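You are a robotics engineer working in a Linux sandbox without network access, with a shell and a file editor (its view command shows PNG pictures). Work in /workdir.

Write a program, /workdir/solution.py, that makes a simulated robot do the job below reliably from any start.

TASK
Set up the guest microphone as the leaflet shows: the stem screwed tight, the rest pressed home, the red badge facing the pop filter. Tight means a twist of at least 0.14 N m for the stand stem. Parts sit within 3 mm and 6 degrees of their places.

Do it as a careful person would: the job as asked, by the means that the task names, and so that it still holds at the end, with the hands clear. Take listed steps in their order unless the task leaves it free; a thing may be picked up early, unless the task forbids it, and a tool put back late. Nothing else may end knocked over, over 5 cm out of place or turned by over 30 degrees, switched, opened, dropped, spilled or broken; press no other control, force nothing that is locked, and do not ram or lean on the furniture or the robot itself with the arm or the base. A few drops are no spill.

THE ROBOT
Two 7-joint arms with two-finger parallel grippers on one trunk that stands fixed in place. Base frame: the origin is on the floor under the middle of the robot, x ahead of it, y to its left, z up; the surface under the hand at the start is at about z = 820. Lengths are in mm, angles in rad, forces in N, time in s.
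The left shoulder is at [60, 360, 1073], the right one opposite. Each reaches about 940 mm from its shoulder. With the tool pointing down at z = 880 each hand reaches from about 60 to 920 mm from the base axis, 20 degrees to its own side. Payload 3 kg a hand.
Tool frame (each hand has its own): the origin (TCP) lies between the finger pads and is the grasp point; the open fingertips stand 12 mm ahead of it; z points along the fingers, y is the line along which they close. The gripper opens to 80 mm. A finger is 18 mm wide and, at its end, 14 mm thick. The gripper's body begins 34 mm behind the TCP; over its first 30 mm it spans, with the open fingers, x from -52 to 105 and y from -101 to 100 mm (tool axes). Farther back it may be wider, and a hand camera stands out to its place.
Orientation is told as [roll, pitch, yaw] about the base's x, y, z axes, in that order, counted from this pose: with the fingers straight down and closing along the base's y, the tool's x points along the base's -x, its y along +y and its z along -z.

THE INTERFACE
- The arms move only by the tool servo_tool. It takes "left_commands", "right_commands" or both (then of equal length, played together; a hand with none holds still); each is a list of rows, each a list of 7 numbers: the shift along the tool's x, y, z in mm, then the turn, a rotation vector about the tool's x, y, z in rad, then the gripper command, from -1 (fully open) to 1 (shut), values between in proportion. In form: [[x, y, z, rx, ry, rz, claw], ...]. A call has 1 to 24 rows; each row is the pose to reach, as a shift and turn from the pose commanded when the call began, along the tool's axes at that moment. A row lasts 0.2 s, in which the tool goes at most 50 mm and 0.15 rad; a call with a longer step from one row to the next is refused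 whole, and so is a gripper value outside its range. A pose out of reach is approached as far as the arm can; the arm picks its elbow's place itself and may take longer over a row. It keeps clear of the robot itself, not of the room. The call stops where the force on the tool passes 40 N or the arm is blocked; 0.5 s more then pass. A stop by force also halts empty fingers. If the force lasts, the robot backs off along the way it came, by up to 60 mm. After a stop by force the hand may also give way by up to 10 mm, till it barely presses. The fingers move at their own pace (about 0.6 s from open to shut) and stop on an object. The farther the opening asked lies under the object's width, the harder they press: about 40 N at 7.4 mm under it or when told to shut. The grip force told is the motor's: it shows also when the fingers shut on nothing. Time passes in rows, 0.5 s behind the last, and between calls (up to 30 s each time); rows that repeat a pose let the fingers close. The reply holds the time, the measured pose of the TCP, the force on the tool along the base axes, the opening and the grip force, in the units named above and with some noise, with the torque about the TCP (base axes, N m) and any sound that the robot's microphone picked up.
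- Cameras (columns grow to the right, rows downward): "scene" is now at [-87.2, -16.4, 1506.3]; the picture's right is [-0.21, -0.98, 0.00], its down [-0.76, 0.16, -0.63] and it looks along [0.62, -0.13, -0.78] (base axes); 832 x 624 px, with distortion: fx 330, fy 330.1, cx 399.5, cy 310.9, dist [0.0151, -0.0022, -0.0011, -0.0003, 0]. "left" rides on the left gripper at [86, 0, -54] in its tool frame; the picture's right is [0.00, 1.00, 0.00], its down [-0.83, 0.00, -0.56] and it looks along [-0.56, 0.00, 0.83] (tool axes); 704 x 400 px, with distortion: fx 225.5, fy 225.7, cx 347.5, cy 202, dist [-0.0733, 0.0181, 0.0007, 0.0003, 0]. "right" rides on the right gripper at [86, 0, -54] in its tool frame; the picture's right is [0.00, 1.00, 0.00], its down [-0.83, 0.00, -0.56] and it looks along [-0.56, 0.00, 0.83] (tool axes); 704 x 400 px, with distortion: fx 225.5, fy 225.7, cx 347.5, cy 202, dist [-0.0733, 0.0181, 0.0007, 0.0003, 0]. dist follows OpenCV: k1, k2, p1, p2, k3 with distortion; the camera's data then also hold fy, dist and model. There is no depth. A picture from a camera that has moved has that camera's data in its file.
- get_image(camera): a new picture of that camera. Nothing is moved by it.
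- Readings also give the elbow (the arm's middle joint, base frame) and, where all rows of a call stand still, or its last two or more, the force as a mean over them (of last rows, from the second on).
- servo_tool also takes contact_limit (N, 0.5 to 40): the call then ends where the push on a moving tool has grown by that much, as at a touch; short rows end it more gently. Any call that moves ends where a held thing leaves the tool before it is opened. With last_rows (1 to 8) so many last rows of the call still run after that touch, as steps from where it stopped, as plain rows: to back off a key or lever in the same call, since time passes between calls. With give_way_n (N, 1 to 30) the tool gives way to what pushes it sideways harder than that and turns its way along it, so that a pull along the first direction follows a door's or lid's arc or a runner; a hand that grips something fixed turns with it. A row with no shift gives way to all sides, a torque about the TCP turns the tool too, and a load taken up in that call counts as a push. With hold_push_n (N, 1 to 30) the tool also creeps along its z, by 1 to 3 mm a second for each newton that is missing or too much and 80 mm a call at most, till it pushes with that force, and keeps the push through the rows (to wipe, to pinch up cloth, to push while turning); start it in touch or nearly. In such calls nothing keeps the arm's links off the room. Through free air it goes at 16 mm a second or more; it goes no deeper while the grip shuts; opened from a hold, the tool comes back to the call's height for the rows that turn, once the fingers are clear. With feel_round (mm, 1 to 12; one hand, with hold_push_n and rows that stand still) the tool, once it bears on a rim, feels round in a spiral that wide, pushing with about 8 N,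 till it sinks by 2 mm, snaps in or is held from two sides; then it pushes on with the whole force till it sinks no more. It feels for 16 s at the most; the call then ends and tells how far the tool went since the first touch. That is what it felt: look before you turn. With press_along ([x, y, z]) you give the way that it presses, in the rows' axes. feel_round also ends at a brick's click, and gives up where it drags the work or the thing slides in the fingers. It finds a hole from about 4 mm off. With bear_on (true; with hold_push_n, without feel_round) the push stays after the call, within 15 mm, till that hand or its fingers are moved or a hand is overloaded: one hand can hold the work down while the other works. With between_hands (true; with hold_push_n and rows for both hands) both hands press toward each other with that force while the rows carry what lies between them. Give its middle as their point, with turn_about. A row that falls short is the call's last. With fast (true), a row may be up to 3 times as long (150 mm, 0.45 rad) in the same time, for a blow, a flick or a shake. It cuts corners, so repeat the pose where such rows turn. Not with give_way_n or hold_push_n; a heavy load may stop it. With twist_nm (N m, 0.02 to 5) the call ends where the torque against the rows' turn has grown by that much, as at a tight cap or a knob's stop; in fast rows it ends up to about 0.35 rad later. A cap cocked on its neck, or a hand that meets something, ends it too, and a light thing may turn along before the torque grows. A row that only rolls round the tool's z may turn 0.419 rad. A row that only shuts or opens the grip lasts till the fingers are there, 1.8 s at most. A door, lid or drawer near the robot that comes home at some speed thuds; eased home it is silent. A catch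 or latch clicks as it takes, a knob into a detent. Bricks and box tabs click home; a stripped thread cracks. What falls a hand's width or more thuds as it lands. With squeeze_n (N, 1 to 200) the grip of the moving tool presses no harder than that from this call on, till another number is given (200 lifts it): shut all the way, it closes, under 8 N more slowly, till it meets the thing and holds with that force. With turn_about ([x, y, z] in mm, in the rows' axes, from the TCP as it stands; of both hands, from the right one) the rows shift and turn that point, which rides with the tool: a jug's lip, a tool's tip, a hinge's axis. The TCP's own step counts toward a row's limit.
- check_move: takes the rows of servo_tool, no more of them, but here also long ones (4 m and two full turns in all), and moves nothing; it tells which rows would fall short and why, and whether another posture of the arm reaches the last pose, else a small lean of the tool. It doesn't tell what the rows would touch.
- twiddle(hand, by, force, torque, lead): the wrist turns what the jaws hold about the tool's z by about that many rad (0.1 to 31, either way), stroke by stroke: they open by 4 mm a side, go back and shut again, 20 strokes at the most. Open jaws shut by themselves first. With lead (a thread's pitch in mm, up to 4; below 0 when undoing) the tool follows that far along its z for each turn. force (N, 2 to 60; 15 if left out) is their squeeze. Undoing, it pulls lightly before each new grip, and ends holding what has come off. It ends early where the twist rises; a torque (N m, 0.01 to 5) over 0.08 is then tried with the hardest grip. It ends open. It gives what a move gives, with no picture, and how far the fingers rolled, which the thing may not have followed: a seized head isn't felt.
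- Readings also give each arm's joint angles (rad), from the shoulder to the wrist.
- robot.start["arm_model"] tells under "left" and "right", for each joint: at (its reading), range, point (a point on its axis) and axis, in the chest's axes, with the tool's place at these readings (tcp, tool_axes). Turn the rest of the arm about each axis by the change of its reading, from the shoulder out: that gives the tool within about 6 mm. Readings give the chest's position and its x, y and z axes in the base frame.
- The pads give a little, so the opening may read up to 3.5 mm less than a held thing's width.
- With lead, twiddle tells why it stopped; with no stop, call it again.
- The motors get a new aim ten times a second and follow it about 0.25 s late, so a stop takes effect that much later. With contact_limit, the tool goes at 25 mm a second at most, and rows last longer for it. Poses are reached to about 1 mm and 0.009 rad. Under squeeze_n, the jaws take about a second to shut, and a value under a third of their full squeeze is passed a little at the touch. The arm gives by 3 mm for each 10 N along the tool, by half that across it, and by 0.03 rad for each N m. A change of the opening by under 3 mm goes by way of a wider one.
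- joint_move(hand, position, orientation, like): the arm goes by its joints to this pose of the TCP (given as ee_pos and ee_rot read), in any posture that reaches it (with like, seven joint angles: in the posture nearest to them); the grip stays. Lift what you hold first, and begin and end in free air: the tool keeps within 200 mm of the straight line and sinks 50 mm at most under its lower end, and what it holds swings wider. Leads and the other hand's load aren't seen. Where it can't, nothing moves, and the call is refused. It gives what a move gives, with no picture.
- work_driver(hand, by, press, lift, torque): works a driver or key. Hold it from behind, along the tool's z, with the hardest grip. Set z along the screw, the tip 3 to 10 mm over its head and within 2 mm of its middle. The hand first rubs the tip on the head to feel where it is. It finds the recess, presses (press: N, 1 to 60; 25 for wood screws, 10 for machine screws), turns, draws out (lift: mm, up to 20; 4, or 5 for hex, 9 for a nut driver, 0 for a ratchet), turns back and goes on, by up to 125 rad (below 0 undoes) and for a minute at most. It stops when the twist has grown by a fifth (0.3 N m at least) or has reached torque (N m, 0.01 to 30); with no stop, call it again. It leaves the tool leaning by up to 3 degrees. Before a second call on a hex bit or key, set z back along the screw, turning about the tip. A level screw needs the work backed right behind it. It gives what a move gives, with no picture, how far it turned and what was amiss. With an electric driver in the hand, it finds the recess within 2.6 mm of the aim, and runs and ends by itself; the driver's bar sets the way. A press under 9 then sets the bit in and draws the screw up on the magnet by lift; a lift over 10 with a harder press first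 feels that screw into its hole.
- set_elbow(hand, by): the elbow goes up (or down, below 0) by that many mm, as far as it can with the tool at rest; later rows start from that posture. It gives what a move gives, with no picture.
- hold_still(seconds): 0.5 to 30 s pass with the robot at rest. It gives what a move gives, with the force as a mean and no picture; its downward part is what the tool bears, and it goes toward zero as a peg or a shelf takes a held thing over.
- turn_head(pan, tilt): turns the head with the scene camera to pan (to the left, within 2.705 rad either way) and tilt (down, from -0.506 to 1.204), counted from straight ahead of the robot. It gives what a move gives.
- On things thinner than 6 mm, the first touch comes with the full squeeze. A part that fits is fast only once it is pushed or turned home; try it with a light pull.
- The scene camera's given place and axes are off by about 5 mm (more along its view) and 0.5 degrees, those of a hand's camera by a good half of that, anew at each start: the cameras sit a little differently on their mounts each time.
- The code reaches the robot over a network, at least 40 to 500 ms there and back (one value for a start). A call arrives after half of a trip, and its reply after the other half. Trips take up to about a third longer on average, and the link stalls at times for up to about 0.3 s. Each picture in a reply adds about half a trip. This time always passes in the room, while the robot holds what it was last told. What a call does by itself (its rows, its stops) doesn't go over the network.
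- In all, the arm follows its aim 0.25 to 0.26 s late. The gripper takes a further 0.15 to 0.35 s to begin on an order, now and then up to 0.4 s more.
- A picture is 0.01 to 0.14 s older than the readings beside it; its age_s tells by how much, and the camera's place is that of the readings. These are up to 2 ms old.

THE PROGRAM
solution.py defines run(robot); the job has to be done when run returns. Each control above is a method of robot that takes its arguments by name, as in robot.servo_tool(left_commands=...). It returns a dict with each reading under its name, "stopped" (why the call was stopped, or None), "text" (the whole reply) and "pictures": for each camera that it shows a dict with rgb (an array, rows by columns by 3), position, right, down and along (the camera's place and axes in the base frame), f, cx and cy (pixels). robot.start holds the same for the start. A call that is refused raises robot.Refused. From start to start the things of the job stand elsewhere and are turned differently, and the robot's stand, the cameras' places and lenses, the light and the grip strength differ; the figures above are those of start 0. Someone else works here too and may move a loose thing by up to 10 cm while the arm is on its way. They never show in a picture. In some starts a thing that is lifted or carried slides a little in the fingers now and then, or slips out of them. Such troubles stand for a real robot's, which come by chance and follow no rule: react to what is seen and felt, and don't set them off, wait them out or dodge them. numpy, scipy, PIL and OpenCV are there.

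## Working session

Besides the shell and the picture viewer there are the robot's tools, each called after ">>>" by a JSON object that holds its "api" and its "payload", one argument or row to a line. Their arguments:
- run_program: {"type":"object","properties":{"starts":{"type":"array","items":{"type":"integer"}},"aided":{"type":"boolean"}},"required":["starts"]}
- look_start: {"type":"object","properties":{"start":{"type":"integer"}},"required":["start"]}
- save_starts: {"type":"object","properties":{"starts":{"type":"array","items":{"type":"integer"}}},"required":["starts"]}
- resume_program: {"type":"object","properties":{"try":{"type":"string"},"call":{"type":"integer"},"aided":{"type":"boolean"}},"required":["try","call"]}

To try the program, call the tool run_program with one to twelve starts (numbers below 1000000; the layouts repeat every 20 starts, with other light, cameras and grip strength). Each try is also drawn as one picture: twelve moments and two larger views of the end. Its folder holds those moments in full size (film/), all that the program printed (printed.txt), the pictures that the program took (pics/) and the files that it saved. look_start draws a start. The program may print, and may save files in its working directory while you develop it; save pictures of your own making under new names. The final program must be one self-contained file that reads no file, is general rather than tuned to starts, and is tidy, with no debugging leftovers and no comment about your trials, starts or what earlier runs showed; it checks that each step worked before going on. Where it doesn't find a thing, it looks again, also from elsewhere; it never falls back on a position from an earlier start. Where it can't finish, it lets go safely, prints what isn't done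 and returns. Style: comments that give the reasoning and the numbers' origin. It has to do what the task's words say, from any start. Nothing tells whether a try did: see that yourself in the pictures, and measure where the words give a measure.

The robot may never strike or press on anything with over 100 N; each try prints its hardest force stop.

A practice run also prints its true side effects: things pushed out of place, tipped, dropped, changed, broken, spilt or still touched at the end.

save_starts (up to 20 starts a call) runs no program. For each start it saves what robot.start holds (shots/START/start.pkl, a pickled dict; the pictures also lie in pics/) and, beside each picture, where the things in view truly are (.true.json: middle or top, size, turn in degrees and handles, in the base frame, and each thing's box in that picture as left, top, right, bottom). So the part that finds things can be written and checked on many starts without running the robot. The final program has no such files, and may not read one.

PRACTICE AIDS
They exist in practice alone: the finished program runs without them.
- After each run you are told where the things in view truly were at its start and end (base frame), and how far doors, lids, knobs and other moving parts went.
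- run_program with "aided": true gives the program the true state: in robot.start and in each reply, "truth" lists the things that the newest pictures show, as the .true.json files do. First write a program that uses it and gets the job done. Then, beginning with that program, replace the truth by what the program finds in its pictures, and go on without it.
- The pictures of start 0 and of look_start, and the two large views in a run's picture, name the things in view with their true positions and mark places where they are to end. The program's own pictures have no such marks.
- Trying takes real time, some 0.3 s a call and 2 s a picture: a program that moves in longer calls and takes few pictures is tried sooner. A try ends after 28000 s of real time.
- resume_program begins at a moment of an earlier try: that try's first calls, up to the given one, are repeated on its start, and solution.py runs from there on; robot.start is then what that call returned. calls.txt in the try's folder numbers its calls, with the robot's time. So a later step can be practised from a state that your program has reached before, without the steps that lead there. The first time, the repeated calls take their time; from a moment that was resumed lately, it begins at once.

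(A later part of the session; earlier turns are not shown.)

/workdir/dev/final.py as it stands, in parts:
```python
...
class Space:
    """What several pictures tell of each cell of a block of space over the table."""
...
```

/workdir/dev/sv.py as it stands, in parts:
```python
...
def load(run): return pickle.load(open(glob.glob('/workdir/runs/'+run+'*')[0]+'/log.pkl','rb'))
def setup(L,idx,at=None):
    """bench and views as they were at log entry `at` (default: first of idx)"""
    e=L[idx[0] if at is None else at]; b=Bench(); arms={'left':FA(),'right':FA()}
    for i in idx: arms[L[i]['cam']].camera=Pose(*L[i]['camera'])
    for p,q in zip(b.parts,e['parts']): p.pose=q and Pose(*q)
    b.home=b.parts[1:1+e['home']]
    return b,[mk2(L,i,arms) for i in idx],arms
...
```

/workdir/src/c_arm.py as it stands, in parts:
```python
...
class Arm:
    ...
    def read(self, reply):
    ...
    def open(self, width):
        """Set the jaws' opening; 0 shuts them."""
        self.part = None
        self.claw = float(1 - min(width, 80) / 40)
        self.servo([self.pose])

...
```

```bash
cd /workdir; cat src/e*.py; cat dev/tail.py
```

```text
# ----------------------------------------------------------------------- the job

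class Job:
    def __init__(self, robot):
        self.robot, self.bench = robot, Bench()
        self.left, self.right = self.arms = Arm(robot, "left"), Arm(robot, "right")
        self.foot, self.stem, self.mount, self.mic, self.hood, self.filter = self.bench.parts
        self.failed = []        # tool poses at which the fingers did not get round a part
        self.origin = None      # the tool's pose when it took hold of the part now in hand

    # Getting about and looking.

    def other(self, arm):
        return self.right if arm is self.left else self.left

    def travel(self, arm, goal):
        """Go to a pose round everything known, with the other hand out of the way."""
        if goal is not arm.rest:
            self.park(self.other(arm))
        # A level tool is swung up and down beside the stand, on the arm's own side. Doing nothing
        # else meanwhile keeps the wrist and the shoulder from flipping over.
        stops = [goal]
        if is_level(goal) != is_level(arm.pose):
            level = goal if is_level(goal) else arm.pose
            level = Pose((self.foot.pose.p[0] - 70, (self.foot.pose.p[1] + 190) * arm.side, 1000), level.R)
            swing = [self.bench.make_room(arm, pose) for pose in (hanging(level), level)]
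            stops = swing[::1 if is_level(goal) else -1] + stops
        for stop in stops:
            for pose in self.bench.route(arm, stop) if self.foot.pose else [stop]:
                arm.move(pose)
                arm.raise_elbow()

    def park(self, arm):
        if math.dist(arm.pose.p, arm.rest.p) > 10:
            self.travel(arm, arm.rest)
            arm.untwist()

    def look_from(self, arm, pose):
        self.travel(arm, self.bench.make_room(arm, pose))
        return arm.look()

    def look_round(self, arm, part, bearing):
        """A picture of a part on or near the stand from outside and above, 50 degrees down."""
        point = (self.foot if part is self.filter else part).pose.p * (1, 1, 0)
        point += 50 * np.array([math.cos(bearing), math.sin(bearing), 0])
        return self.look_from(arm, pointing_down(point + Z * (part.pose(part.cloud)[:, 2].max() + 35),
                                                 bearing - math.pi))

    def survey(self, attempt):
        """Find the kit afresh, from three places with each hand. Further attempts use other places."""
        bench = self.bench
        for arm in self.arms:
            self.park(arm)
            arm.open(80)
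        if not self.foot.pose:
            if attempt:
                self.robot.turn_head(pan=0.25 * math.sin(2 * attempt), tilt=0.8)
            views = [View(self.robot.get_image(camera="scene")["pictures"]["scene"])]
            views += [arm.look() for arm in self.arms if attempt % 2]
            pose = Space(views, (250, -500), (950, 500), 32).search(self.foot, 0, [], 1)[0]
            self.foot.pose = Pose(pose.p, rot(Z * math.pi))
        # Once the stand grows, the cameras keep farther from it.
        spots = [(-50, 200, 1090, -1.0)] + ([(-115, 30, 1070, 0.25), (-10, 120, 1000, -1.4)] if bench.home else
                                            [(-60, 0, 1070, 0.25), (-10, 10, 990, -1.4)])
        centre = self.foot.pose.p * (1, 1, 0) + Y * 40 * math.sin(2 * attempt)
        places = [(arm, pointing_down(centre + (x, y * arm.side, z), yaw * arm.side + 0.4 * math.sin(attempt)))
                  for arm in self.arms for x, y, z, yaw in spots]
        if bench.before and attempt % 2 == 0:       # the same places as before show what has changed
            places = [(view.arm, view.tool) for view in bench.before]
        views = [self.look_from(*place) for place in places]
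        bench.find_foot(views)
        bench.find_parts(views)
        for part in bench.parts:
            if not part.pose:
                raise Trouble(f"the {part.name} was not found")
        bench.before, bench.latest = bench.before or views, views

    def check_foot(self, views):
        """Make sure that the foot has stayed put, unless the hand or its load hides it."""
        self.bench.refit([self.foot], views, (2, 1), slack=UNMOVED)
        if 0 < support(self.foot, views, self.bench.known) < 0.22:
            raise Trouble("the foot is not where it was")

    def track(self, part, views):
        """Update a part from close pictures; the last must show that it is still there."""
        if self.bench.in_seat(part):
            return self.check_foot(views)
        # One close picture tells little of depth, which only the table otherwise fixes.
        self.bench.refit([part], views + self.bench.latest * (self.bench.slack(part) is ANYHOW))
        # Outline and colour match add up to over 1 where the part is, and to under 0.6 where it
        # was. A part that is just being moved still has the colour, but not the outline.
        outline = support(part, views[-1:], self.bench.known)
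        if 0 < outline < 0.33 or outline + presence(part, views[-1]) < 0.75:
            raise Trouble(f"the {part.name} is not where it was")

    def find_badge(self, views):
        """Spin the microphone's frame so that its x axis points at the badge, if that shows."""
        angle = badge_angle(self.mic, views)
        if angle is not None:
            self.mic.pose = self.mic.pose @ Pose(R=rot(Z * angle))
        return angle is not None

    # Taking a part.

    def proper_grasps(self, part):
        """Tool poses, in the part's frame, from which a part can be fitted."""
        if part is self.filter:
            # Across the handle, camera toward the disc; 8 mm short, so that the tips clear the table.
            return [Pose(R=rot(Z * spin)) @ Pose((-8, 0, part.grip), ACROSS)
                    for spin in np.radians(range(0, 360, 10)) if part.misspin(spin) < 0.4]
        return [pointing_down(Z * part.grip, yaw) for yaw in np.radians(range(0, 360, 6)) if part.pose.tilt < 0.6]

    def makeshift_grasps(self, part):
        """Grasps across a part's axis from all round, for one that has fallen or stands badly."""
        tips = box((-10, 10), np.array([-1, 1]) * (opening(part) / 2 + 14), [12])
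        for height, spin, lean, roll in itertools.product(
                {part.grip, min(part.grip, 50)}, range(0, 360, 10), range(-90, 91, 10), (0, 180)):
            grasp = Pose(Z * height, Rotation.from_euler("ZYZ", (spin, lean + 90, roll + 180), True).as_matrix())
            tool = part.pose @ grasp
            if not is_level(tool):
                # The tool may stay a little short, so that tips clear the table and the palm the part.
                x, _, z = grasp.inverse()(part.cloud).T
                short = max(0, (tool(tips)[:, 2].min() - TABLE - 3) / tool.R[2, 2], -31 - z[x > -55].min())
                if short < 9:
                    yield grasp @ Pose(-Z * short)

    def standoff(self, part, grasp):
        """A grasp drawn back till the fingertips are 25 mm short of the part."""
        return grasp @ Pose(Z * (grasp.inverse()(part.cloud)[:, 2].min() - 38))

    def choose_grasp(self, part):
        """The arm and the grasp that serve best, and whether the part can be fitted from it."""
        bench = self.bench
        for proper, grasps in ((True, self.proper_grasps), (False, self.makeshift_grasps)):
            # The foot stands to the right of the middle. That suits the right arm from above, and the
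            # left arm with the tool level (an arm's wrist locks when it points ahead on its own side).
            usual, options = self.right if proper and part.lathed else self.left, []
            for arm, grasp in itertools.product(self.arms, grasps(part)):
                tool = part.pose @ grasp
                score = min(bench.merit(arm, part.pose @ pose, part) for pose in (grasp, self.standoff(part, grasp)))
                if score < 1 or any(alike(tool, failed) for failed in self.failed):
                    continue
                score += 10 * (arm is usual) + 8 * (tool @ arm.camera).R[0, 2]      # a camera that looks ahead
                if not proper:
                    score += 15 * math.cos(pitch(grasp.inverse()) - 0.5) - 20 * abs(tool.R[2, 1])
                elif part is self.filter:
                    score -= 30 * abs(grasp.R[1, 2])
                elif part is self.mic:
                    score += 2 * bench.ease(arm, bench.seat(part) @ grasp, part)
                options.append((score, arm, grasp, proper))
            if options:
                return max(options, key=lambda option: option[0])[1:]
        raise Trouble(f"the hands have no room at the {part.name}")

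    def seek_badge(self, arm):
        """Look from up to three sides, 120 degrees apart; each picture takes in 140 degrees."""
        for turn in (0, -2.1, 2.1):
            view = self.look_round(arm, self.mic, arm.easy_yaw(self.mic.pose.p) + math.pi + turn)
            self.track(self.mic, [view])
            if self.find_badge([view]):
                return
        raise Trouble("the badge was not seen")

    def pick(self, part):
        """Take hold of a part. Returns the arm, and whether the part can be fitted from that hold."""
        arm, grasp, proper = self.choose_grasp(part)
        if part is self.mic and proper:
            self.seek_badge(arm)
            arm, grasp, proper = self.choose_grasp(part)
        arm.open(opening(part))
        # Stop short of the part and look; look again before shutting.
        self.travel(arm, part.pose @ self.standoff(part, grasp))
        views = [arm.look()]
        self.track(part, views)
        arm.settle(part.pose @ self.standoff(part, grasp))
        touched = arm.advance(part.pose @ grasp, 5, contact_limit=5)["stopped"]
        if math.dist(arm.pose.p, (part.pose @ grasp).p) > 7:
            self.failed.append(part.pose @ grasp)
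            raise Trouble(f"the fingers do not get round the {part.name}")
        self.track(part, views + [arm.look()])
        arm.settle(arm.pose @ Pose(-Z) if touched else part.pose @ grasp)
        self.origin = arm.pose
        arm.take(part)
        return arm, proper

    def put_down(self, arm):
        """Set the held part on a free spot: upright if the hold allows it, or else as it lay."""
        part, bench, slant = arm.part, self.bench, pitch(arm.grasp)
        if part.lathed and slant < 1.6 and slant > (-1.5 if part.pose.tilt > 2.5 else -0.2):
            # At the table's edge, where a level hand has room behind the part.
            tools = [pointing_down((0, 0, 0), math.pi + 0.3 * arm.side) @ Pose(R=rot(Y * (math.pi / 2 - max(slant, 0))))]
            depths = [60]
        else:
            tools, depths = [Pose(R=rot(Z * turn) @ arm.pose.R) for turn in np.arange(0, 6, 0.5)], (100, 150)
        options = []
        for tool, x, y in itertools.product(tools, depths, range(-220, 261, 20)):
            # Down till the part touches; if the hand would touch first, the part drops the last bit.
            load = tool @ arm.grasp
            height = TABLE - min(load(part.cloud)[:, 2].min() + 3, tool(np.vstack(HAND))[:, 2].min() - 4)
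            centre = np.array([bench.low[0] + x, self.foot.pose.p[1] + y, 0])
            spot = tool.shifted(centre - load(part.middle) * (1, 1, 0) + Z * height)
            # Lying across the table, a round part cannot roll off it.
            if spot.p[1] * arm.side < 90 or not is_level(spot):
                options.append((bench.merit(arm, spot.shifted(Z * 16)) + min(bench.room(part, centre), 80) / 2
                                + 15 * abs(load.R[0, 2]) - abs(y) / 50, spot))
        spot = max(options, key=lambda option: option[0])[1]
        arm.move(arm.pose.shifted(Z * 25))
        self.travel(arm, spot.shifted(Z * 25))
        arm.advance(spot, 3, contact_limit=3)
        if math.dist(arm.pose.p, spot.p) > 15:
            raise Trouble(f"the {part.name} does not come down on the table")
        self.withdraw(arm, part)

    # Fitting it.

    def measure_held(self, arm):
        """See how the part lies in the fingers now."""
        part, bench = arm.part, self.bench
        views = [arm.look()] + ([self.other(arm).look(arm)] if is_level(arm.pose) else [])
        self.check_foot(views)
        # A part slides downward: now, or (the filter) toward the fingertips while it lay flat.
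        fits = []
        for down, out in itertools.product((0, 4, 8, 12, 16), (0,) if part.lathed else (0, 4)):
            part.pose = (arm.pose @ arm.grasp.shifted(Z * out)).shifted(-Z * down)
            refine({part: IN_HAND}, views, bench.known, (3, 2, 1, 1))
            fits.append((support(part, views, bench.known) - 0.004 * (down + out), part.pose))
        fit, part.pose = max(fits, key=lambda entry: entry[0])
        if fit < 0.4:
            raise Trouble(f"the {part.name} has shifted in the fingers")
        if part is self.mic:
            self.find_badge(views)
        arm.grasp = arm.pose.inverse() @ part.pose

    def line_up(self, arm, spin):
        """Bring the held part to 6 mm over its seat's mouth, by sight."""
        for _ in range(3):
            self.measure_held(arm)
            goal = self.bench.seat(arm.part, spin, arm.part.entry + 6)
            miss = goal.inverse() @ arm.part.pose
            arm.settle(goal @ arm.grasp.inverse())
            if math.hypot(*miss.p[:2]) < 1 and abs(miss.p[2]) < 3:
                return

    def carry(self, arm):
        """Lift the held part and bring it over its seat. Returns its spin there."""
        part, bench = arm.part, self.bench
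        seated = math.hypot(*bench.offset(part).p[:2]) < 10
        arm.move(arm.pose.shifted(Z * (25 + seated * max(0, part.entry - bench.offset(part).p[2]))))
        spin = max(np.radians(range(0, 360, 5)), key=lambda spin: (
            bench.ease(arm, bench.seat(part, spin) @ arm.grasp.inverse()) - 200 * part.misspin(spin)))
        goal = bench.seat(part, spin, part.entry + 18) @ arm.grasp.inverse()
        if part is self.stem:
            goal = pointing_down(goal.p, self.sector(arm, 2.0)[0])
            spin = azimuth((bench.seat(part).inverse() @ goal @ arm.grasp).R[:, 0])
        self.travel(arm, goal)
        if is_level(goal):
            # The holding hand's camera cannot judge depth, so the other one watches from the side.
            helper, foot = self.other(arm), self.foot.pose.p
            view = pointing_down(foot + (-25, 130 * helper.side, 230),
                                 arm.side * (math.pi / 2 + 0.15)) @ Pose(R=rot(-Y * 0.6))
            for pose in bench.route(helper, view):
                helper.move(pose)
        return spin

    def lower(self, arm):
        """Go down till the held part touches. Returns how far over its seat it is."""
        height = self.bench.offset(arm.part).p[2]
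        arm.advance(arm.pose.shifted(-Z * (height + 3)), 3, contact_limit=4)
        return self.bench.offset(arm.part).p[2]

    def press_home(self, arm):
        """Push the held part home. Returns whether it went in."""
        part, bench = arm.part, self.bench
        self.lower(arm)
        arm.press(10, 12)
        if bench.offset(part).p[2] > part.entry / 2:
            self.measure_held(arm)      # it may be home after all, having slid
        if bench.offset(part).p[2] > part.entry / 2:
            arm.press(10, 3, feel_round=4)
        return bench.offset(part).p[2] < part.entry / 2

    def sector(self, arm, longest):
        """The first yaw and the length of a clockwise stroke round the stud that has room."""
        point = self.bench.seat(self.stem)(Z * self.stem.grip)
        yaws = arm.easy_yaw(point) + np.linspace(arm.ROLL, -arm.ROLL, 50)       # 0.1 rad apart
        room = np.array([min(self.bench.clearance(arm, pointing_down(point, yaw), loaded=False,
                                                  ignore=self.stem), 15) for yaw in yaws])
        # 4 mm of room are worth 1 rad of stroke, and the wrist is best kept near its middle.
        first, last = max(((a, b) for a in range(50) for b in range(a + 11, 50) if b - a <= 10 * longest),
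                          key=lambda ends: room[ends[0]:ends[1] + 1].min() + 0.4 * (ends[1] - ends[0])
                          - 0.01 * abs(sum(ends) - 49))
        return yaws[first], yaws[first] - yaws[last]

    def start_thread(self, arm, feel):
        """Turn the stem on by part of a turn, under a light push."""
        self.lower(arm)
        if feel:
            arm.press(8, 3, feel_round=4)
        axis, length = self.stem.pose.p, self.sector(arm, 2.0)[1]
        arm.servo([arm.pose.turned(-Z * angle, axis) for angle in np.arange(0.14, length, 0.14)],
                  hold_push_n=6, press_along=[float(c) for c in -arm.pose.R[2]])

    def screw(self, arm):
        """Screw the stem down to 0.22 N m: half as much again as is asked.

        Told to turn by 3 rad, the wrist makes strokes of 1.05 rad from where it stands. The thread
        has a pitch of 1.5 mm and takes four turns.
        """
        stem, bench = self.stem, self.bench
        arm.open(stem.width + 14)
        for turned in range(0, 60, 3):
            place = Pose(Z * (stem.grip + max(0, 5 - 1.5 * turned / math.tau)))
            yaw = self.sector(arm, 1.3)[0] - 0.1
            arm.move(pointing_down((bench.seat(stem) @ place).p, yaw))
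            if turned % 6 == 0:
                bench.refit([self.foot], [arm.look()])
            arm.settle(pointing_down((bench.seat(stem) @ place).p, yaw))
            reply = arm.read(self.robot.twiddle(hand=arm.name, by=3.0, force=20, torque=0.22, lead=1.5))
            if "rose to the torque asked" in reply["text"]:
                stem.pose = bench.seat(stem)
                return
            if "nothing" in reply["text"]:
                break
        raise Trouble("the stem does not screw on")

    def withdraw(self, arm, part):
        """Open and draw back along the fingers till they are clear of a part."""
        arm.open(opening(part))
        depth = -arm.pose.inverse()(part.pose(part.cloud))[:, 2].min()
        arm.move(arm.pose @ Pose(-Z * (depth + 35)))

    def inspect(self, part):
        """Whether two pictures show the part well inside the task's 3 mm and 6 degrees."""
        bench, front = self.bench, azimuth(self.foot.pose.R[:, 0])
        views = [self.look_round(self.right, part, front + aside) for aside in (0.6, -0.6)]
        bench.refit([self.foot], views)
        bench.choose(part, [bench.seat(part, azimuth(bench.offset(part).R[:, 0])), part.pose], views)
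        if not part.pose:
            raise Trouble(f"the {part.name} is not on its seat")
        if part is self.mic and not self.find_badge(views):
            part.pose = bench.seat(part, math.pi)
        offset = bench.offset(part)
        return (np.linalg.norm(offset.p) < 2.5 and offset.tilt < 0.06
                and part.misspin(azimuth(offset.R[:, 0])) < 0.07)

    def insert(self, arm):
        """Carry the held part to its seat and put it in."""
        part, spin = arm.part, self.carry(arm)
        for again in range(3):
            self.line_up(arm, spin)
            if part is self.stem:
                self.start_thread(arm, again)
            elif self.press_home(arm):
                return
            # A part that has taken hold resists a light pull: the limit counts from the push of
            # about 6 N, and the foot weighs 10 N. Otherwise the pull lifts it for another try.
            if arm.advance(arm.pose.shifted(Z * 16), 1, contact_limit=9)["stopped"]:
                return
            arm.move(self.bench.seat(part, spin, part.entry + 10) @ arm.grasp.inverse())
        raise Trouble(f"the {part.name} does not go in")

    def fit(self, part):
        """One attempt at a step of the leaflet. Returns whether the part is home."""
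        bench = self.bench
        arm, proper = self.pick(part)
        if not proper:
            self.put_down(arm)
            return False
        # A part that has dropped into its seat the right way round need only be pushed or turned home.
        if not bench.in_seat(part) or part.misspin(azimuth(bench.offset(part).R[:, 0])) > 0.05:
            self.insert(arm)
        elif part is not self.stem:
            arm.press(10, 16)
        if part is self.stem:
            self.screw(arm)
        self.withdraw(arm, part)
        return self.inspect(part)

    def let_go(self):
        """Put back what is still held, open, and draw back from whatever has dropped."""
        for arm in self.arms:
            part, way = arm.part, []
            if part and arm.squeeze > 5 and arm.width > 4:
                # It may hang lower than it did, so it is set down by touch.
                with contextlib.suppress(Trouble):
                    way = self.bench.route(arm, self.origin.shifted(Z * 40))
            arm.part = None
            if way and not any(arm.advance(pose, 25, contact_limit=10)["stopped"] for pose in way):
                arm.advance(self.origin, 4, contact_limit=4)
            if part or self.bench.clearance(arm, arm.pose) < 15:
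                arm.open(max(arm.width + 14, opening(part or self.stem)))
                arm.advance(arm.pose @ Pose(-Z * 70), 20)
            if part:
                # Till it is found again, the hands keep clear of it where it would stand highest.
                part.pose = self.bench.seat(part, 0, part.entry)

    def work(self):
        for part in self.bench.parts[1:]:
            self.bench.before, looks = [], 0
            for _ in range(12):
                try:
                    looks += 1
                    self.survey(looks - 1)
                    looks = 0
                    if self.fit(part):
                        self.bench.home.append(part)
                        break
                except Trouble as trouble:
                    print(f"Trying again: {trouble}.")
                    self.let_go()
            else:
                return


def run(robot):
    job = Job(robot)
    try:
        job.work()
        for arm in job.arms:
            job.park(arm)
    except (Trouble, robot.Refused) as trouble:
        print(f"Stopped: {trouble}.")
    missing = [part.name for part in job.bench.parts[1:] if part not in job.bench.home]
    print("Not fitted: " + ", ".join(missing) + "." if missing else "The microphone is set up.")


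# ================= development hooks (not in the final file) =================
import pickle, traceback, time as _time
np.set_printoptions(precision=1, suppress=True, linewidth=220)
_LOG=[]; _T={}; _OUT=open('trace.txt','w'); _ALL=open('all.txt','w'); _NOW=[0.0]; _STACK=[]
_N={'foot':'microphone foot','stem':'stand stem','shock mount':'shock mount','microphone':'guest microphone','foam hood':'foam hood','pop filter':'pop filter'}
def _p(*a): print('%6.1f'%_NOW[0],' '*len(_STACK),*a,file=_OUT); _OUT.flush()
def _true(part):
    t=_T.get(_N[part.name]); return 'T[%.0f %.0f %.0f] y%.0f t%.0f'%(*t['centre'],t['yaw'],t['tilt']) if t else ''
class _Robot:
    def __init__(s,r): s._r=r; s.n=0
    def __getattr__(s,k):
        f=getattr(s._r,k)
        if k in('start','Refused'): return f
        def g(**kw):
            r=f(**kw); s.n+=1; _NOW[0]=r.get('time',_NOW[0])
            for t in r.get('truth',[]): _T[t['name']]=t
            if k!='get_image':
                t=r['text'].split('\n'); ex=' '.join(l for l in t if not l.startswith(('left_','right_','chest','head','time','stops so far')) and 'joints allow' not in l and 'hardest' not in l)
                a='left' if 'left_commands' in kw or kw.get('hand')=='left' else 'right'
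                o=' '.join('%s=%s'%(q[:7],v) for q,v in kw.items() if not q.endswith('commands') and q not in('hand','press_along','force','torque','lead'))
                ex=ex.replace('the force on the tool changed by as much as was asked; the commanded pose now lies on the row\'s line, as far along as the tool got','touch')
                J=np.array(r[a+'_joint angles']); print('%6.1f #%d'%(_NOW[0],s.n),k,a,o,r[a+'_ee_pos'],np.round(np.degrees(r[a+'_ee_rot'])),J,r[a+'_elbow'],r[a+'_grip_width'],r[a+'_gripper_force'],r[a+'_ft_force'],ex,file=_ALL,flush=True)
                if ex.strip() or k!='servo_tool': _p('#%d'%s.n,k[:7],a[0],o,r.get(a+'_ee_pos'),'y%.0f'%math.degrees(r[a+'_ee_rot'][2]),'w',r.get(a+'_grip_width'),'|',ex[:200])
            return r
        return g
def _wrap(cls,name,after=None):
    f=getattr(cls,name)
    def g(self,*a,**k):
        _STACK.append(name); t0=_time.process_time()
        try: r=f(self,*a,**k)
        finally: _STACK.pop()
        _p(name,*[getattr(x,'name','') for x in a],'#%d L%d'%(_JOB[0].robot.n,len(_LOG)-1),after(self,r,*a) if after else '')
        return r
    setattr(cls,name,g)
_JOB=[None]; _init=Job.__init__
def _i(self,robot): _init(self,robot); _JOB[0]=self
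Job.__init__=_i
def _part(p):
    if not p.pose: return p.name+' NONE '+_true(p)
    return '%s at %s tilt %.1f spin %.1f %s'%(p.name,p.centre,math.degrees(p.pose.tilt),math.degrees(azimuth(p.pose.R[:,0])),_true(p))
def _off(j,p): o=j.bench.offset(p); return 'off %s tilt %.1f spin %.1f '%(o.p,math.degrees(o.tilt),math.degrees(azimuth(o.R[:,0])))
_look=Arm.look
def _l(self,helped=None):
    v=_look(self,helped); j=_JOB[0]; pic={k:x for k,x in v.lens.items() if k!='rgb'}; pic['png']=cv2.imencode('.png',v.lens['rgb'])[1]
    _LOG.append(dict(tag=' '.join(_STACK[-2:]),cam=self.name,pic=pic,p=self.pose.p,R=self.pose.R,width=self.width,truth=dict(_T),t=_NOW[0],camera=(self.camera.p,self.camera.R),
        parts=[p.pose and (p.pose.p,p.pose.R) for p in j.bench.parts],home=len(j.bench.home),helped=helped and (helped.pose.p,helped.pose.R,helped.width)))
    return v
Arm.look=_l
_wrap(Job,'survey',lambda j,r,*a:'edges %.0f %.0f cams %s %s\n'%(j.bench.low[0]-j.foot.pose.p[0],j.bench.high[0]-j.foot.pose.p[0],j.left.camera.p,j.right.camera.p)+'\n'.join('          '+_part(p) for p in j.bench.parts if p not in j.bench.home))
_wrap(Job,'track',lambda j,r,p,v:_part(p)+' sup %.2f pres %.2f'%(support(p,v[-1:],j.bench.known),presence(p,v[-1])))
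_wrap(Job,'pick',lambda j,R,p:(lambda r:'%s %s yaw %.0f pitch %.0f w %.1f g %.0f clear %.0f'%(R[1] or 'MAKESHIFT',r.name,math.degrees(azimuth(-r.pose.R[:,0])),math.degrees(pitch(r.grasp)),r.width,r.squeeze,j.bench.clearance(r,r.pose,loaded=False)))(R[0]))
_wrap(Job,'measure_held',lambda j,r,a:_off(j,a.part)+'in hand %s '%a.grasp(Z*a.part.grip)+_part(a.part))
_wrap(Job,'lower',lambda j,r,a:_off(j,a.part)+_true(a.part))
_wrap(Job,'press_home',lambda j,r,a:str(r)+' '+_off(j,a.part)+_true(a.part))
_wrap(Job,'start_thread',lambda j,r,a,f:_off(j,a.part)+_true(a.part))
_wrap(Job,'put_down',lambda j,r,a:str(a.pose.p))
_wrap(Job,'inspect',lambda j,r,p:str(r)+' '+_off(j,p)+_true(p)+' foot '+_true(j.foot))
for _n in('carry','screw','let_go'): _wrap(Job,_n)
_tr=Trouble.__init__
def _t(self,*a): Exception.__init__(self,*a); _p('TROUBLE',*a,'|',' ; '.join(p.name+' '+_true(p) for p in _JOB[0].bench.parts if p.name in a[0]))
Trouble.__init__=_t
_run=run
def run(robot):
    try: _run(_Robot(robot))
    except SystemError: print('dev stop')
    except Exception: print(traceback.format_exc()[-700:])
    finally: pickle.dump(_LOG,open('log.pkl','wb'))
# own drops, to practise the recovery
import os as _os
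_DROP={}
if _os.path.exists('/workdir/dev/drop.txt'):
    _rg=np.random.default_rng()
    for _n in open('/workdir/dev/drop.txt').read().split('\n'):
        if _n.strip(): _n,_a,_b=_n.split(','); _DROP.setdefault(_n,[]).append(_rg.uniform(float(_a),float(_b)))
_mv=Arm.move
def _m(self,goal,*a,**k):
    j=_JOB[0]; part=self.part
    if part and _DROP.get(part.name) and 'carry' in _STACK:
        aim=j.bench.seat(part).p[:2]; want=min(_DROP[part.name][0],0.8*math.dist((j.origin@self.grasp)(Z*part.grip)[:2],aim))
        for pose in self.path(self.pose.p,goal,4):
            if math.dist((pose@self.grasp)(Z*part.grip)[:2],aim)<=want+2:
                _DROP[part.name].pop(0); _mv(self,pose); _p('INJECT',part.name,'%.0f'%want,_true(part))
                self.part=None; self.claw=1-(part.width+5)/40; self.servo([self.pose]*4); self.claw=1.0; self.part=part; self.servo([self.pose]); break
    return _mv(self,goal,*a,**k)
Arm.move=_m
_sv=Job.survey
def _s(self,attempt):
    if attempt>=2 and _os.path.exists('/workdir/dev/drop.txt'): raise SystemError('dev stop')
    return _sv(self,attempt)
Job.survey=_s
```

```bash
cd /workdir; mv dev/drop.txt dev/drop_off.txt; ls shots | head -50; python3 - <<'E'
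import json,glob,numpy as np
for s in range(0,20):
    fs=glob.glob(f'shots/{s}/pics/*scene*.true.json')+glob.glob(f'shots/{s}/*scene*.true.json')
    if not fs: continue
    d=json.load(open(fs[0]))
    th=d if isinstance(d,list) else d.get('things',d)
    if s==0: print(json.dumps(th)[:1500])
    foot=[t for t in th if t['name']=='microphone foot'][0]
    f=np.array(foot.get('centre',foot.get('middle')))
    print(s,f.round(),[(t['name'][:6],tuple((np.array(t.get('centre',t.get('middle')))-f)[:2].round().astype(int).tolist())) for t in th if t is not foot])
E
```

```text
0
1
10
100
101
102
103
104
105
106
107
108
109
11
110
111
112
113
114
115
116
117
118
119
12
13
14
15
16
17
18
19
2
3
4
5
6
7
8
9
[{"name": "guest microphone", "centre": [403.0, -289.0, 884.0], "size": [43.0, 43.0, 128.0], "yaw": -73.0, "tilt": 0, "foot_top_z": [820.0, 948.0], "box": [450, 279, 472, 322]}, {"name": "stand stem", "centre": [358.0, -223.0, 855.0], "size": [25.0, 25.0, 71.0], "yaw": -69.0, "tilt": 0, "foot_top_z": [820.0, 891.0], "box": [433, 317, 445, 340]}, {"name": "shock mount", "centre": [526.0, -36.0, 845.0], "size": [58.0, 58.0, 50.0], "yaw": -77.0, "tilt": 0, "foot_top_z": [820.0, 870.0], "box": [342, 279, 365, 302]}, {"name": "foam hood", "centre": [414.0, -388.0, 851.0], "size": [55.0, 55.0, 62.0], "yaw": 108.0, "tilt": 0, "foot_top_z": [820.0, 882.0], "box": [480, 287, 505, 316]}, {"name": "pop filter", "centre": [462.0, 80.0, 827.0], "size": [80.0, 14.0, 208.0], "yaw": -90.0, "tilt": 90, "foot_top_z": [820.0, 834.0], "box": [295, 290, 327, 356]}, {"name": "tumbler", "centre": [700.0, 0.0, 1368.0], "size": [80.0, 78.0, 92.0], "yaw": -90.0, "tilt": 0, "foot_top_z": [1322.0, 1414.0], "box": [259, -19, 312, 2]}, {"name": "tumbler", "centre": [700.0, 100.0, 1368.0], "size": [80.0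, 78.0, 92.0], "yaw": -90.0, "tilt": 0, "foot_top_z": [1322.0, 1414.0], "box": [192, -19, 252, 47]}, {"name": "leaflet", "centre": [698.0, -130.0, 953.0], "size": [420.0, 193.0, 265.0], "yaw": -91.0, "tilt": 0, "foot_top_z": [820.0, 1085.0], "box": [292, 153, 453, 284]}, {"name": "microphone foot", "centre": [470.0, -165.0, 845.0], "size": [144.0, 144.0, 50.0], "yaw": -90.0, "tilt": 0, "foot_top_z": [820.0, 
0 [ 470. -165.  845.] [('guest ', (-67, -124)), ('stand ', (-112, -58)), ('shock ', (56, 129)), ('foam h', (-56, -223)), ('pop fi', (-8, 245)), ('tumble', (230, 165)), ('tumble', (230, 265)), ('leafle', (228, 35)), ('water ', (160, 395)), ('spray ', (-248, -480)), ('succul', (240, -65)), ('teaspo', (-50, 385)), ('mug', (260, 435)), ('mug', (-155, -495)), ('spray ', (-285, -480))]
1 [470. -65. 845.] [('guest ', (-78, -198)), ('stand ', (-111, 121)), ('shock ', (65, -153)), ('foam h', (27, -240)), ('pop fi', (6, 249)), ('spray ', (-248, -480)), ('on air', (338, -350)), ('mug', (-155, -495)), ('succul', (240, -65)), ('script', (-15, -555)), ('spray ', (-285, -480)), ('teaspo', (-50, 385))]
2 [720. -65. 845.] [('guest ', (-81, -183)), ('stand ', (-114, 110)), ('shock ', (40, 128)), ('foam h', (54, -161)), ('pop fi', (-20, 243)), ('teaspo', (-50, 385)), ('spray ', (-248, -480)), ('mug', (-40, 485)), ('spray ', (-285, -480)), ('water ', (160, 395))]
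3 [470. -65. 845.] [('guest ', (-60, -135)), ('stand ', (-15, 116)), ('shock ', (85, 132)), ('foam h', (70, -175)), ('pop fi', (-11, 240)), ('tumble', (230, 165)), ('leafle', (232, 23)), ('succul', (240, -65)), ('water ', (160, 395)), ('teaspo', (-50, 385)), ('mug', (-40, 485))]
4 [620. -65. 845.] [('guest ', (49, -149)), ('stand ', (-68, 143)), ('shock ', (16, 136)), ('foam h', (-74, -128)), ('pop fi', (-22, 248)), ('succul', (240, -65)), ('spray ', (-248, -480)), ('on air', (338, -350)), ('teaspo', (-50, 385)), ('tumble', (230, 265)), ('tumble', (230, 165)), ('mug', (-40, 485)), ('water ', (160, 395)), ('leafle', (227, -3)), ('mug', (-155, -495))]
5 [520. -65. 845.] [('guest ', (-96, 124)), ('stand ', (-111, -8)), ('shock ', (-2, 131)), ('foam h', (49, -120)), ('pop fi', (3, 236)), ('water ', (160, 395)), ('teaspo', (-50, 385)), ('mug', (-40, 485)), ('leafle', (224, 75)), ('succul', (240, -65)), ('tumble', (230, 265)), ('tumble', (230, 165)), ('mug', (260, 435)), ('cards ', (-7, 29)), ('kettle', (94, 677))]
6 [ 470. -165.  845.] [('guest ', (-77, -212)), ('stand ', (-106, -19)), ('shock ', (56, 126)), ('foam h', (0, -175)), ('pop fi', (-4, 233)), ('teaspo', (-50, 385)), ('water ', (160, 395)), ('mug', (-40, 485)), ('spray ', (-248, -480)), ('mug', (-155, -495)), ('leafle', (229, 0)), ('script', (-15, -555)), ('spray ', (-285, -480)), ('tumble', (230, 265)), ('tumble', (230, 165))]
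7 [520. -65. 845.] [('guest ', (-52, -129)), ('stand ', (-13, 139)), ('shock ', (73, 142)), ('foam h', (66, -144)), ('pop fi', (-15, 248)), ('on air', (338, -350)), ('tumble', (230, 165)), ('water ', (160, 395)), ('succul', (240, -65)), ('teaspo', (-50, 385)), ('mug', (-40, 485)), ('leafle', (234, -28)), ('spray ', (-248, -480)), ('mug', (260, 435)), ('mug', (-155, -495))]
8 [420. -65. 845.] [('guest ', (-97, -211)), ('stand ', (-74, -105)), ('shock ', (76, 133)), ('foam h', (68, -139)), ('pop fi', (-23, 255)), ('leafle', (229, 0)), ('tumble', (230, 165)), ('tumble', (230, 265)), ('succul', (240, -65)), ('water ', (160, 395)), ('teaspo', (-50, 385)), ('spray ', (-248, -480)), ('mug', (-155, -495)), ('script', (-15, -555)), ('mug', (-40, 485))]
9 [570. -65. 845.] [('guest ', (-66, -138)), ('stand ', (-44, 109)), ('shock ', (29, 130)), ('foam h', (40, -164)), ('pop fi', (14, 251)), ('tumble', (230, 265)), ('tumble', (230, 165)), ('leafle', (230, -37)), ('water ', (160, 395)), ('succul', (240, -65)), ('mug', (260, 435)), ('teaspo', (-50, 385)), ('mug', (-40, 485)), ('kettle', (338, 545)), ('spray ', (-248, -480))]
10 [470. -65. 845.] [('guest ', (-76, -174)), ('stand ', (-28, 113)), ('shock ', (51, 124)), ('foam h', (36, -132)), ('pop fi', (5, 234)), ('water ', (160, 395)), ('teaspo', (-50, 385)), ('mug', (-40, 485)), ('leafle', (231, 20)), ('mug', (-155, -495)), ('script', (-15, -555)), ('spray ', (-248, -480)), ('kettle', (338, 545)), ('spray ', (-285, -480))]
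11 [520. -65. 845.] [('guest ', (-29, 141)), ('stand ', (-106, 113)), ('shock ', (81, 126)), ('foam h', (-17, -184)), ('pop fi', (-25, 257)), ('water ', (160, 395)), ('tumble', (230, 265)), ('tumble', (230, 165)), ('mug', (260, 435)), ('teaspo', (-50, 385)), ('mug', (-40, 485)), ('succul', (240, -65)), ('kettle', (338, 545)), ('leafle', (229, 0)), ('spray ', (-248, -480))]
12 [ 520. -115.  845.] [('guest ', (-62, 134)), ('stand ', (-108, 34)), ('shock ', (18, 121)), ('foam h', (-88, -194)), ('pop fi', (3, 235)), ('tumble', (230, 265)), ('water ', (160, 395)), ('tumble', (230, 165)), ('leafle', (202, -42)), ('teaspo', (-50, 385)), ('mug', (-40, 485)), ('spray ', (-248, -480)), ('kettle', (338, 545)), ('succul', (240, -65)), ('cards ', (-7, 29))]
13 [620. -65. 845.] [('guest ', (55, -229)), ('stand ', (-3, -115)), ('shock ', (32, 142)), ('foam h', (76, -146)), ('pop fi', (-4, 243)), ('spray ', (-248, -480)), ('mug', (-155, -495)), ('teaspo', (-50, 385)), ('spray ', (-285, -480)), ('water ', (160, 395)), ('mug', (-40, 485)), ('script', (-15, -555)), ('tumble', (230, 265)), ('tumble', (230, 165)), ('on air', (338, -350))]
14 [570. -65. 845.] [('guest ', (-64, -133)), ('stand ', (-53, 326)), ('shock ', (-28, 133)), ('foam h', (29, -200)), ('pop fi', (-26, 248)), ('tumble', (230, 165)), ('water ', (160, 395)), ('spray ', (-248, -480)), ('teaspo', (-50, 385)), ('mug', (-40, 485)), ('leafle', (229, 0)), ('succul', (240, -65)), ('kettle', (338, 545)), ('spray ', (-285, -480)), ('mug', (-155, -495))]
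15 [420. -65. 845.] [('guest ', (-39, -132)), ('stand ', (-104, 135)), ('shock ', (-15, 125)), ('foam h', (63, -214)), ('pop fi', (6, 234)), ('water ', (160, 395)), ('leafle', (229, 0)), ('teaspo', (-50, 385)), ('mug', (-40, 485)), ('spray ', (-248, -480))]
16 [470. -65. 845.] [('guest ', (4, -132)), ('stand ', (-104, -62)), ('shock ', (10, 140)), ('foam h', (60, -221)), ('pop fi', (11, 233)), ('tumble', (230, 165)), ('spray ', (-248, -480)), ('water ', (160, 395)), ('teaspo', (-50, 385)), ('on air', (338, -350)), ('succul', (240, -65)), ('leafle', (229, 0)), ('mug', (-155, -495)), ('mug', (260, 435)), ('mug', (-40, 485))]
17 [620. -65. 845.] [('guest ', (-90, -121)), ('stand ', (67, -108)), ('shock ', (16, 121)), ('foam h', (45, -181)), ('pop fi', (2, 239)), ('water ', (160, 395)), ('teaspo', (-50, 385)), ('mug', (-40, 485)), ('spray ', (-248, -480)), ('tumble', (230, 265)), ('mug', (-155, -495)), ('spray ', (-285, -480)), ('tumble', (230, 165)), ('leafle', (229, 0)), ('kettle', (338, 545))]
18 [ 570. -115.  845.] [('guest ', (54, -237)), ('stand ', (-105, 135)), ('shock ', (61, 124)), ('foam h', (-38, -126)), ('pop fi', (-17, 223)), ('spray ', (-248, -480)), ('teaspo', (-50, 385)), ('water ', (160, 395)), ('mug', (-40, 485)), ('tumble', (230, 265)), ('tumble', (230, 165)), ('mug', (-155, -495)), ('succul', (240, -65)), ('spray ', (-285, -480)), ('leafle', (227, -44))]
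19 [ 570. -115.  845.] [('guest ', (-119, 14)), ('stand ', (72, -152)), ('shock ', (-68, 120)), ('foam h', (2, -192)), ('pop fi', (0, 239)), ('water ', (160, 395)), ('spray ', (-248, -480)), ('teaspo', (-50, 385)), ('mug', (-40, 485)), ('mug', (-155, -495)), ('tumble', (230, 265)), ('spray ', (-285, -480)), ('tumble', (230, 165)), ('leafle', (232, -9)), ('mug', (260, 435))]
```

```bash
cd /workdir; cat dev/u2.py; cat dev/u8.py; cat dev/logv.py | head -50; ls runs | tail -20
```

```text
exec(open('/workdir/dev/sv.py').read())
# every logged survey: found from the state the program was in ("+" skips the first surveys)
skip='+' in sys.argv
for d in sorted(sum([glob.glob('/workdir/runs/'+a+'*') for a in sys.argv[1:] if a!='+'],[])):
    L=load(d.split('/')[-1]); idx=[i for i,e in enumerate(L) if e['tag']=='survey' and e['cam']!='scene']; seen=set()
    k=0
    while k+6<=len(idx):
        if [L[i]['cam'] for i in idx[k:k+6]]!=['left']*3+['right']*3: k+=1; continue
        g=idx[k:k+6]; first=k==0; k+=6; T=truth(L,g[-1]); key=str([t and np.round(np.array(t['centre'])/6) for t in T.values()])
        if key in seen or (first and skip): continue
        seen.add(key); b,V,A=setup(L,g); t0=time.time()
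        if not first:
            for n,a in A.items(): a.camera=Pose(*[e for e in L[6:] if e['cam']==n][0]['camera'])
            r=[i for i in idx if L[i]['home']==L[g[0]]['home']][0] if d.split('/')[-1]>'028' else 0
            b.calibrated=True; b.latest=[mk2(L,i,A) for i in range(6)]; b.before=[mk2(L,i,A) for i in range(r,r+6)]*(r!=g[0]); c=b.foot.pose.p[:2]
            b.low,b.high=Space(b.latest,c-(200,350),c+(180,430),8).bare(c)
        try: b.find_foot(V); b.find_parts(V)
        except Trouble as t: print(d[-8:],g[0],t); continue
        out=[]
        for p in b.parts:
            if p in b.home: continue
            t=T[p.name]; e=p.pose and np.linalg.norm(p.centre-t['centre'])
            if not first and p.pose and e<2.2 and t['tilt'] in (0,90) and p is not b.parts[len(b.home)+1]: continue
            out.append(p.name[:5]+(' NONE(t%d,z%d)'%(t['tilt'],t['centre'][2]) if not p.pose else ' %.1f/%.2f(t%.0f:%d)'%(e,support(p,V,b.known),math.degrees(p.pose.tilt),t['tilt'])))
        print(d[-12:].replace('_start',' '),g[0],'%.0fs'%(time.time()-t0),' '.join(out),*([np.array(b.low)-b.foot.pose.p[:2],np.array(b.high)-b.foot.pose.p[:2]] if first else []),flush=True)
exec(open('/workdir/dev/sv.py').read()); exec(open('/workdir/src/c_arm.py').read()+open('/workdir/src/e_job.py').read())
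def job(run,i):
    L=load(run); b,V,A=setup(L,[i]); j=Job.__new__(Job); j.bench=b; j.failed=[]
    b0,V0,_=setup(L,list(range(6)),6); c=b0.foot.pose.p[:2]; b.low,b.high=Space(V0,c-(200,350),c+(180,430),8).bare(c)
    j.foot,j.stem,j.mount,j.mic,j.hood,j.filter=b.parts; j.arms=[]
    for n in('left','right'):
        a=Arm.__new__(Arm); a.name=n; a.side=1 if n=='left' else -1; a.shoulder=np.array([60.,360*a.side,1073]); a.pose=pointing_down([380,380*a.side,1140],0); a.camera=FA().camera; a.part=None; a.width=80; a.wrist=math.pi/4*(1); j.arms.append(a)
    j.left,j.right=j.arms; return j
if __name__=='__main__':
  for run,i in [('028_start111',30),('028_start112',37),('028_start114',31),('028_start114',61),('028_start115',30),('027_start109',22),('026_start104',32),('024_start117',14),('027_start107',25)]:
    j=job(run,i); p=j.bench.parts[len(j.bench.home)+1]; t0=time.time(); n=len(list(j.makeshift_grasps(p)))
    try: a,g,pr=j.choose_grasp(p); t=p.pose@g; s='%s proper %s yaw %.0f tilt %.0f roll %.0f pitch %.0f clear %.0f'%(a.name,pr,math.degrees(azimuth(t.R[:,1]))-90,180-math.degrees(t.tilt),math.degrees(math.asin(t.R[2,1])),math.degrees(pitch(g.inverse())),j.bench.clearance(a,t,p))
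    except Trouble as e: s=str(e)+' best %.0f'%max(j.bench.clearance(j.left,p.pose@g,p) for g in j.makeshift_grasps(p))
    print(run,p.name,p.centre-j.foot.pose.p,'%.0f'%math.degrees(p.pose.tilt),n,s,'%.1fs'%(time.time()-t0))
import sys,glob,pickle,cv2,numpy as np
# usage: logv.py run_start cols scale l t r b  idx...|tagpattern
d=glob.glob(f'/workdir/runs/{sys.argv[1]}*')[0]; LOG=pickle.load(open(d+'/log.pkl','rb'))
cols,sc=int(sys.argv[2]),float(sys.argv[3]); l,t,r,b=map(int,sys.argv[4:8]); ims=[]
sel=[]
for a in sys.argv[8:]: sel+=[int(a)] if a.lstrip('-').isdigit() else [i for i,e in enumerate(LOG) if a in e['tag']]
for i in sel:
    e=LOG[i]; im=cv2.imdecode(e['pic']['png'],1)[:,:,::-1]
    if e['cam']!='scene': im=im[::-1,::-1]
    im=cv2.resize(im[t:b,l:r],None,fx=sc,fy=sc,interpolation=cv2.INTER_CUBIC); cv2.putText(im,f"{i} {e['tag']}",(4,14),0,0.5,(0,255,255)); ims.append(im)
h,w=max(i.shape[0] for i in ims),max(i.shape[1] for i in ims); W=np.zeros((h*((len(ims)+cols-1)//cols),w*cols,3),np.uint8)
for i,im in enumerate(ims): W[(i//cols)*h:(i//cols)*h+im.shape[0],(i%cols)*w:(i%cols)*w+im.shape[1]]=im
cv2.imwrite('/workdir/view/a.png',W)
024_start117
024_start119
025_start102
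025_start105
025_start110
025_start113
025_start117
025_start119
026_start100
026_start101
026_start103
026_start104
027_start106
027_start107
027_start108
027_start109
028_start111
028_start112
028_start114
028_start115
```

```bash
cd /workdir; cat dev/sv.py; cat > dev/u9.py <<'E'
exec(open('/workdir/dev/sv.py').read())
ims=[]
for run in ['025_start102','025_start105','025_start110','025_start113','025_start117','028_start115']:
    L=load(run); b,V,A=setup(L,list(range(6)),6); c=b.foot.pose.p[:2]
    s=Space(V,c-(200,350),c+(240,500),60)
    im=np.dstack([s.empty[:,:,0],s.empty[:,:,7],s.empty[:,:,14]]).astype(np.uint8)*200
    ims.append(cv2.resize(im[::-1,::-1],None,fx=2,fy=2,interpolation=0))
cv2.imwrite('/workdir/view/a.png',np.vstack([np.hstack(ims[:3]),np.hstack(ims[3:])]))
E
python3 dev/u9.py
```

```text
exec(open('/workdir/dev/vt.py').read()); exec(open('/workdir/src/d_bench.py').read())
def load(run): return pickle.load(open(glob.glob('/workdir/runs/'+run+'*')[0]+'/log.pkl','rb'))
def setup(L,idx,at=None):
    """bench and views as they were at log entry `at` (default: first of idx)"""
    e=L[idx[0] if at is None else at]; b=Bench(); arms={'left':FA(),'right':FA()}
    for i in idx: arms[L[i]['cam']].camera=Pose(*L[i]['camera'])
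    for p,q in zip(b.parts,e['parts']): p.pose=q and Pose(*q)
    b.home=b.parts[1:1+e['home']]
    return b,[mk2(L,i,arms) for i in idx],arms
def mk2(L,i,arms):
    e=L[i]; v=mk(e,arms)
    if e.get('helped'):
        h=FA(); h.pose=Pose(*e['helped'][:2]); h.width=e['helped'][2]; v=View(v.lens,v.arm,h)
    return v
def truth(L,i):
    return {p:L[i]['truth'].get(n) for p,n in NAMES.items()}
def show(b,views,T):
    for p in b.parts:
        t=T[p.name]; print('  %-12s'%p.name,'NONE' if not p.pose else '%s tilt %.1f sup %.2f'%(p.centre-t['centre'],math.degrees(p.pose.tilt),support(p,views,b.known)),'T',t['centre'],t['tilt'])
```

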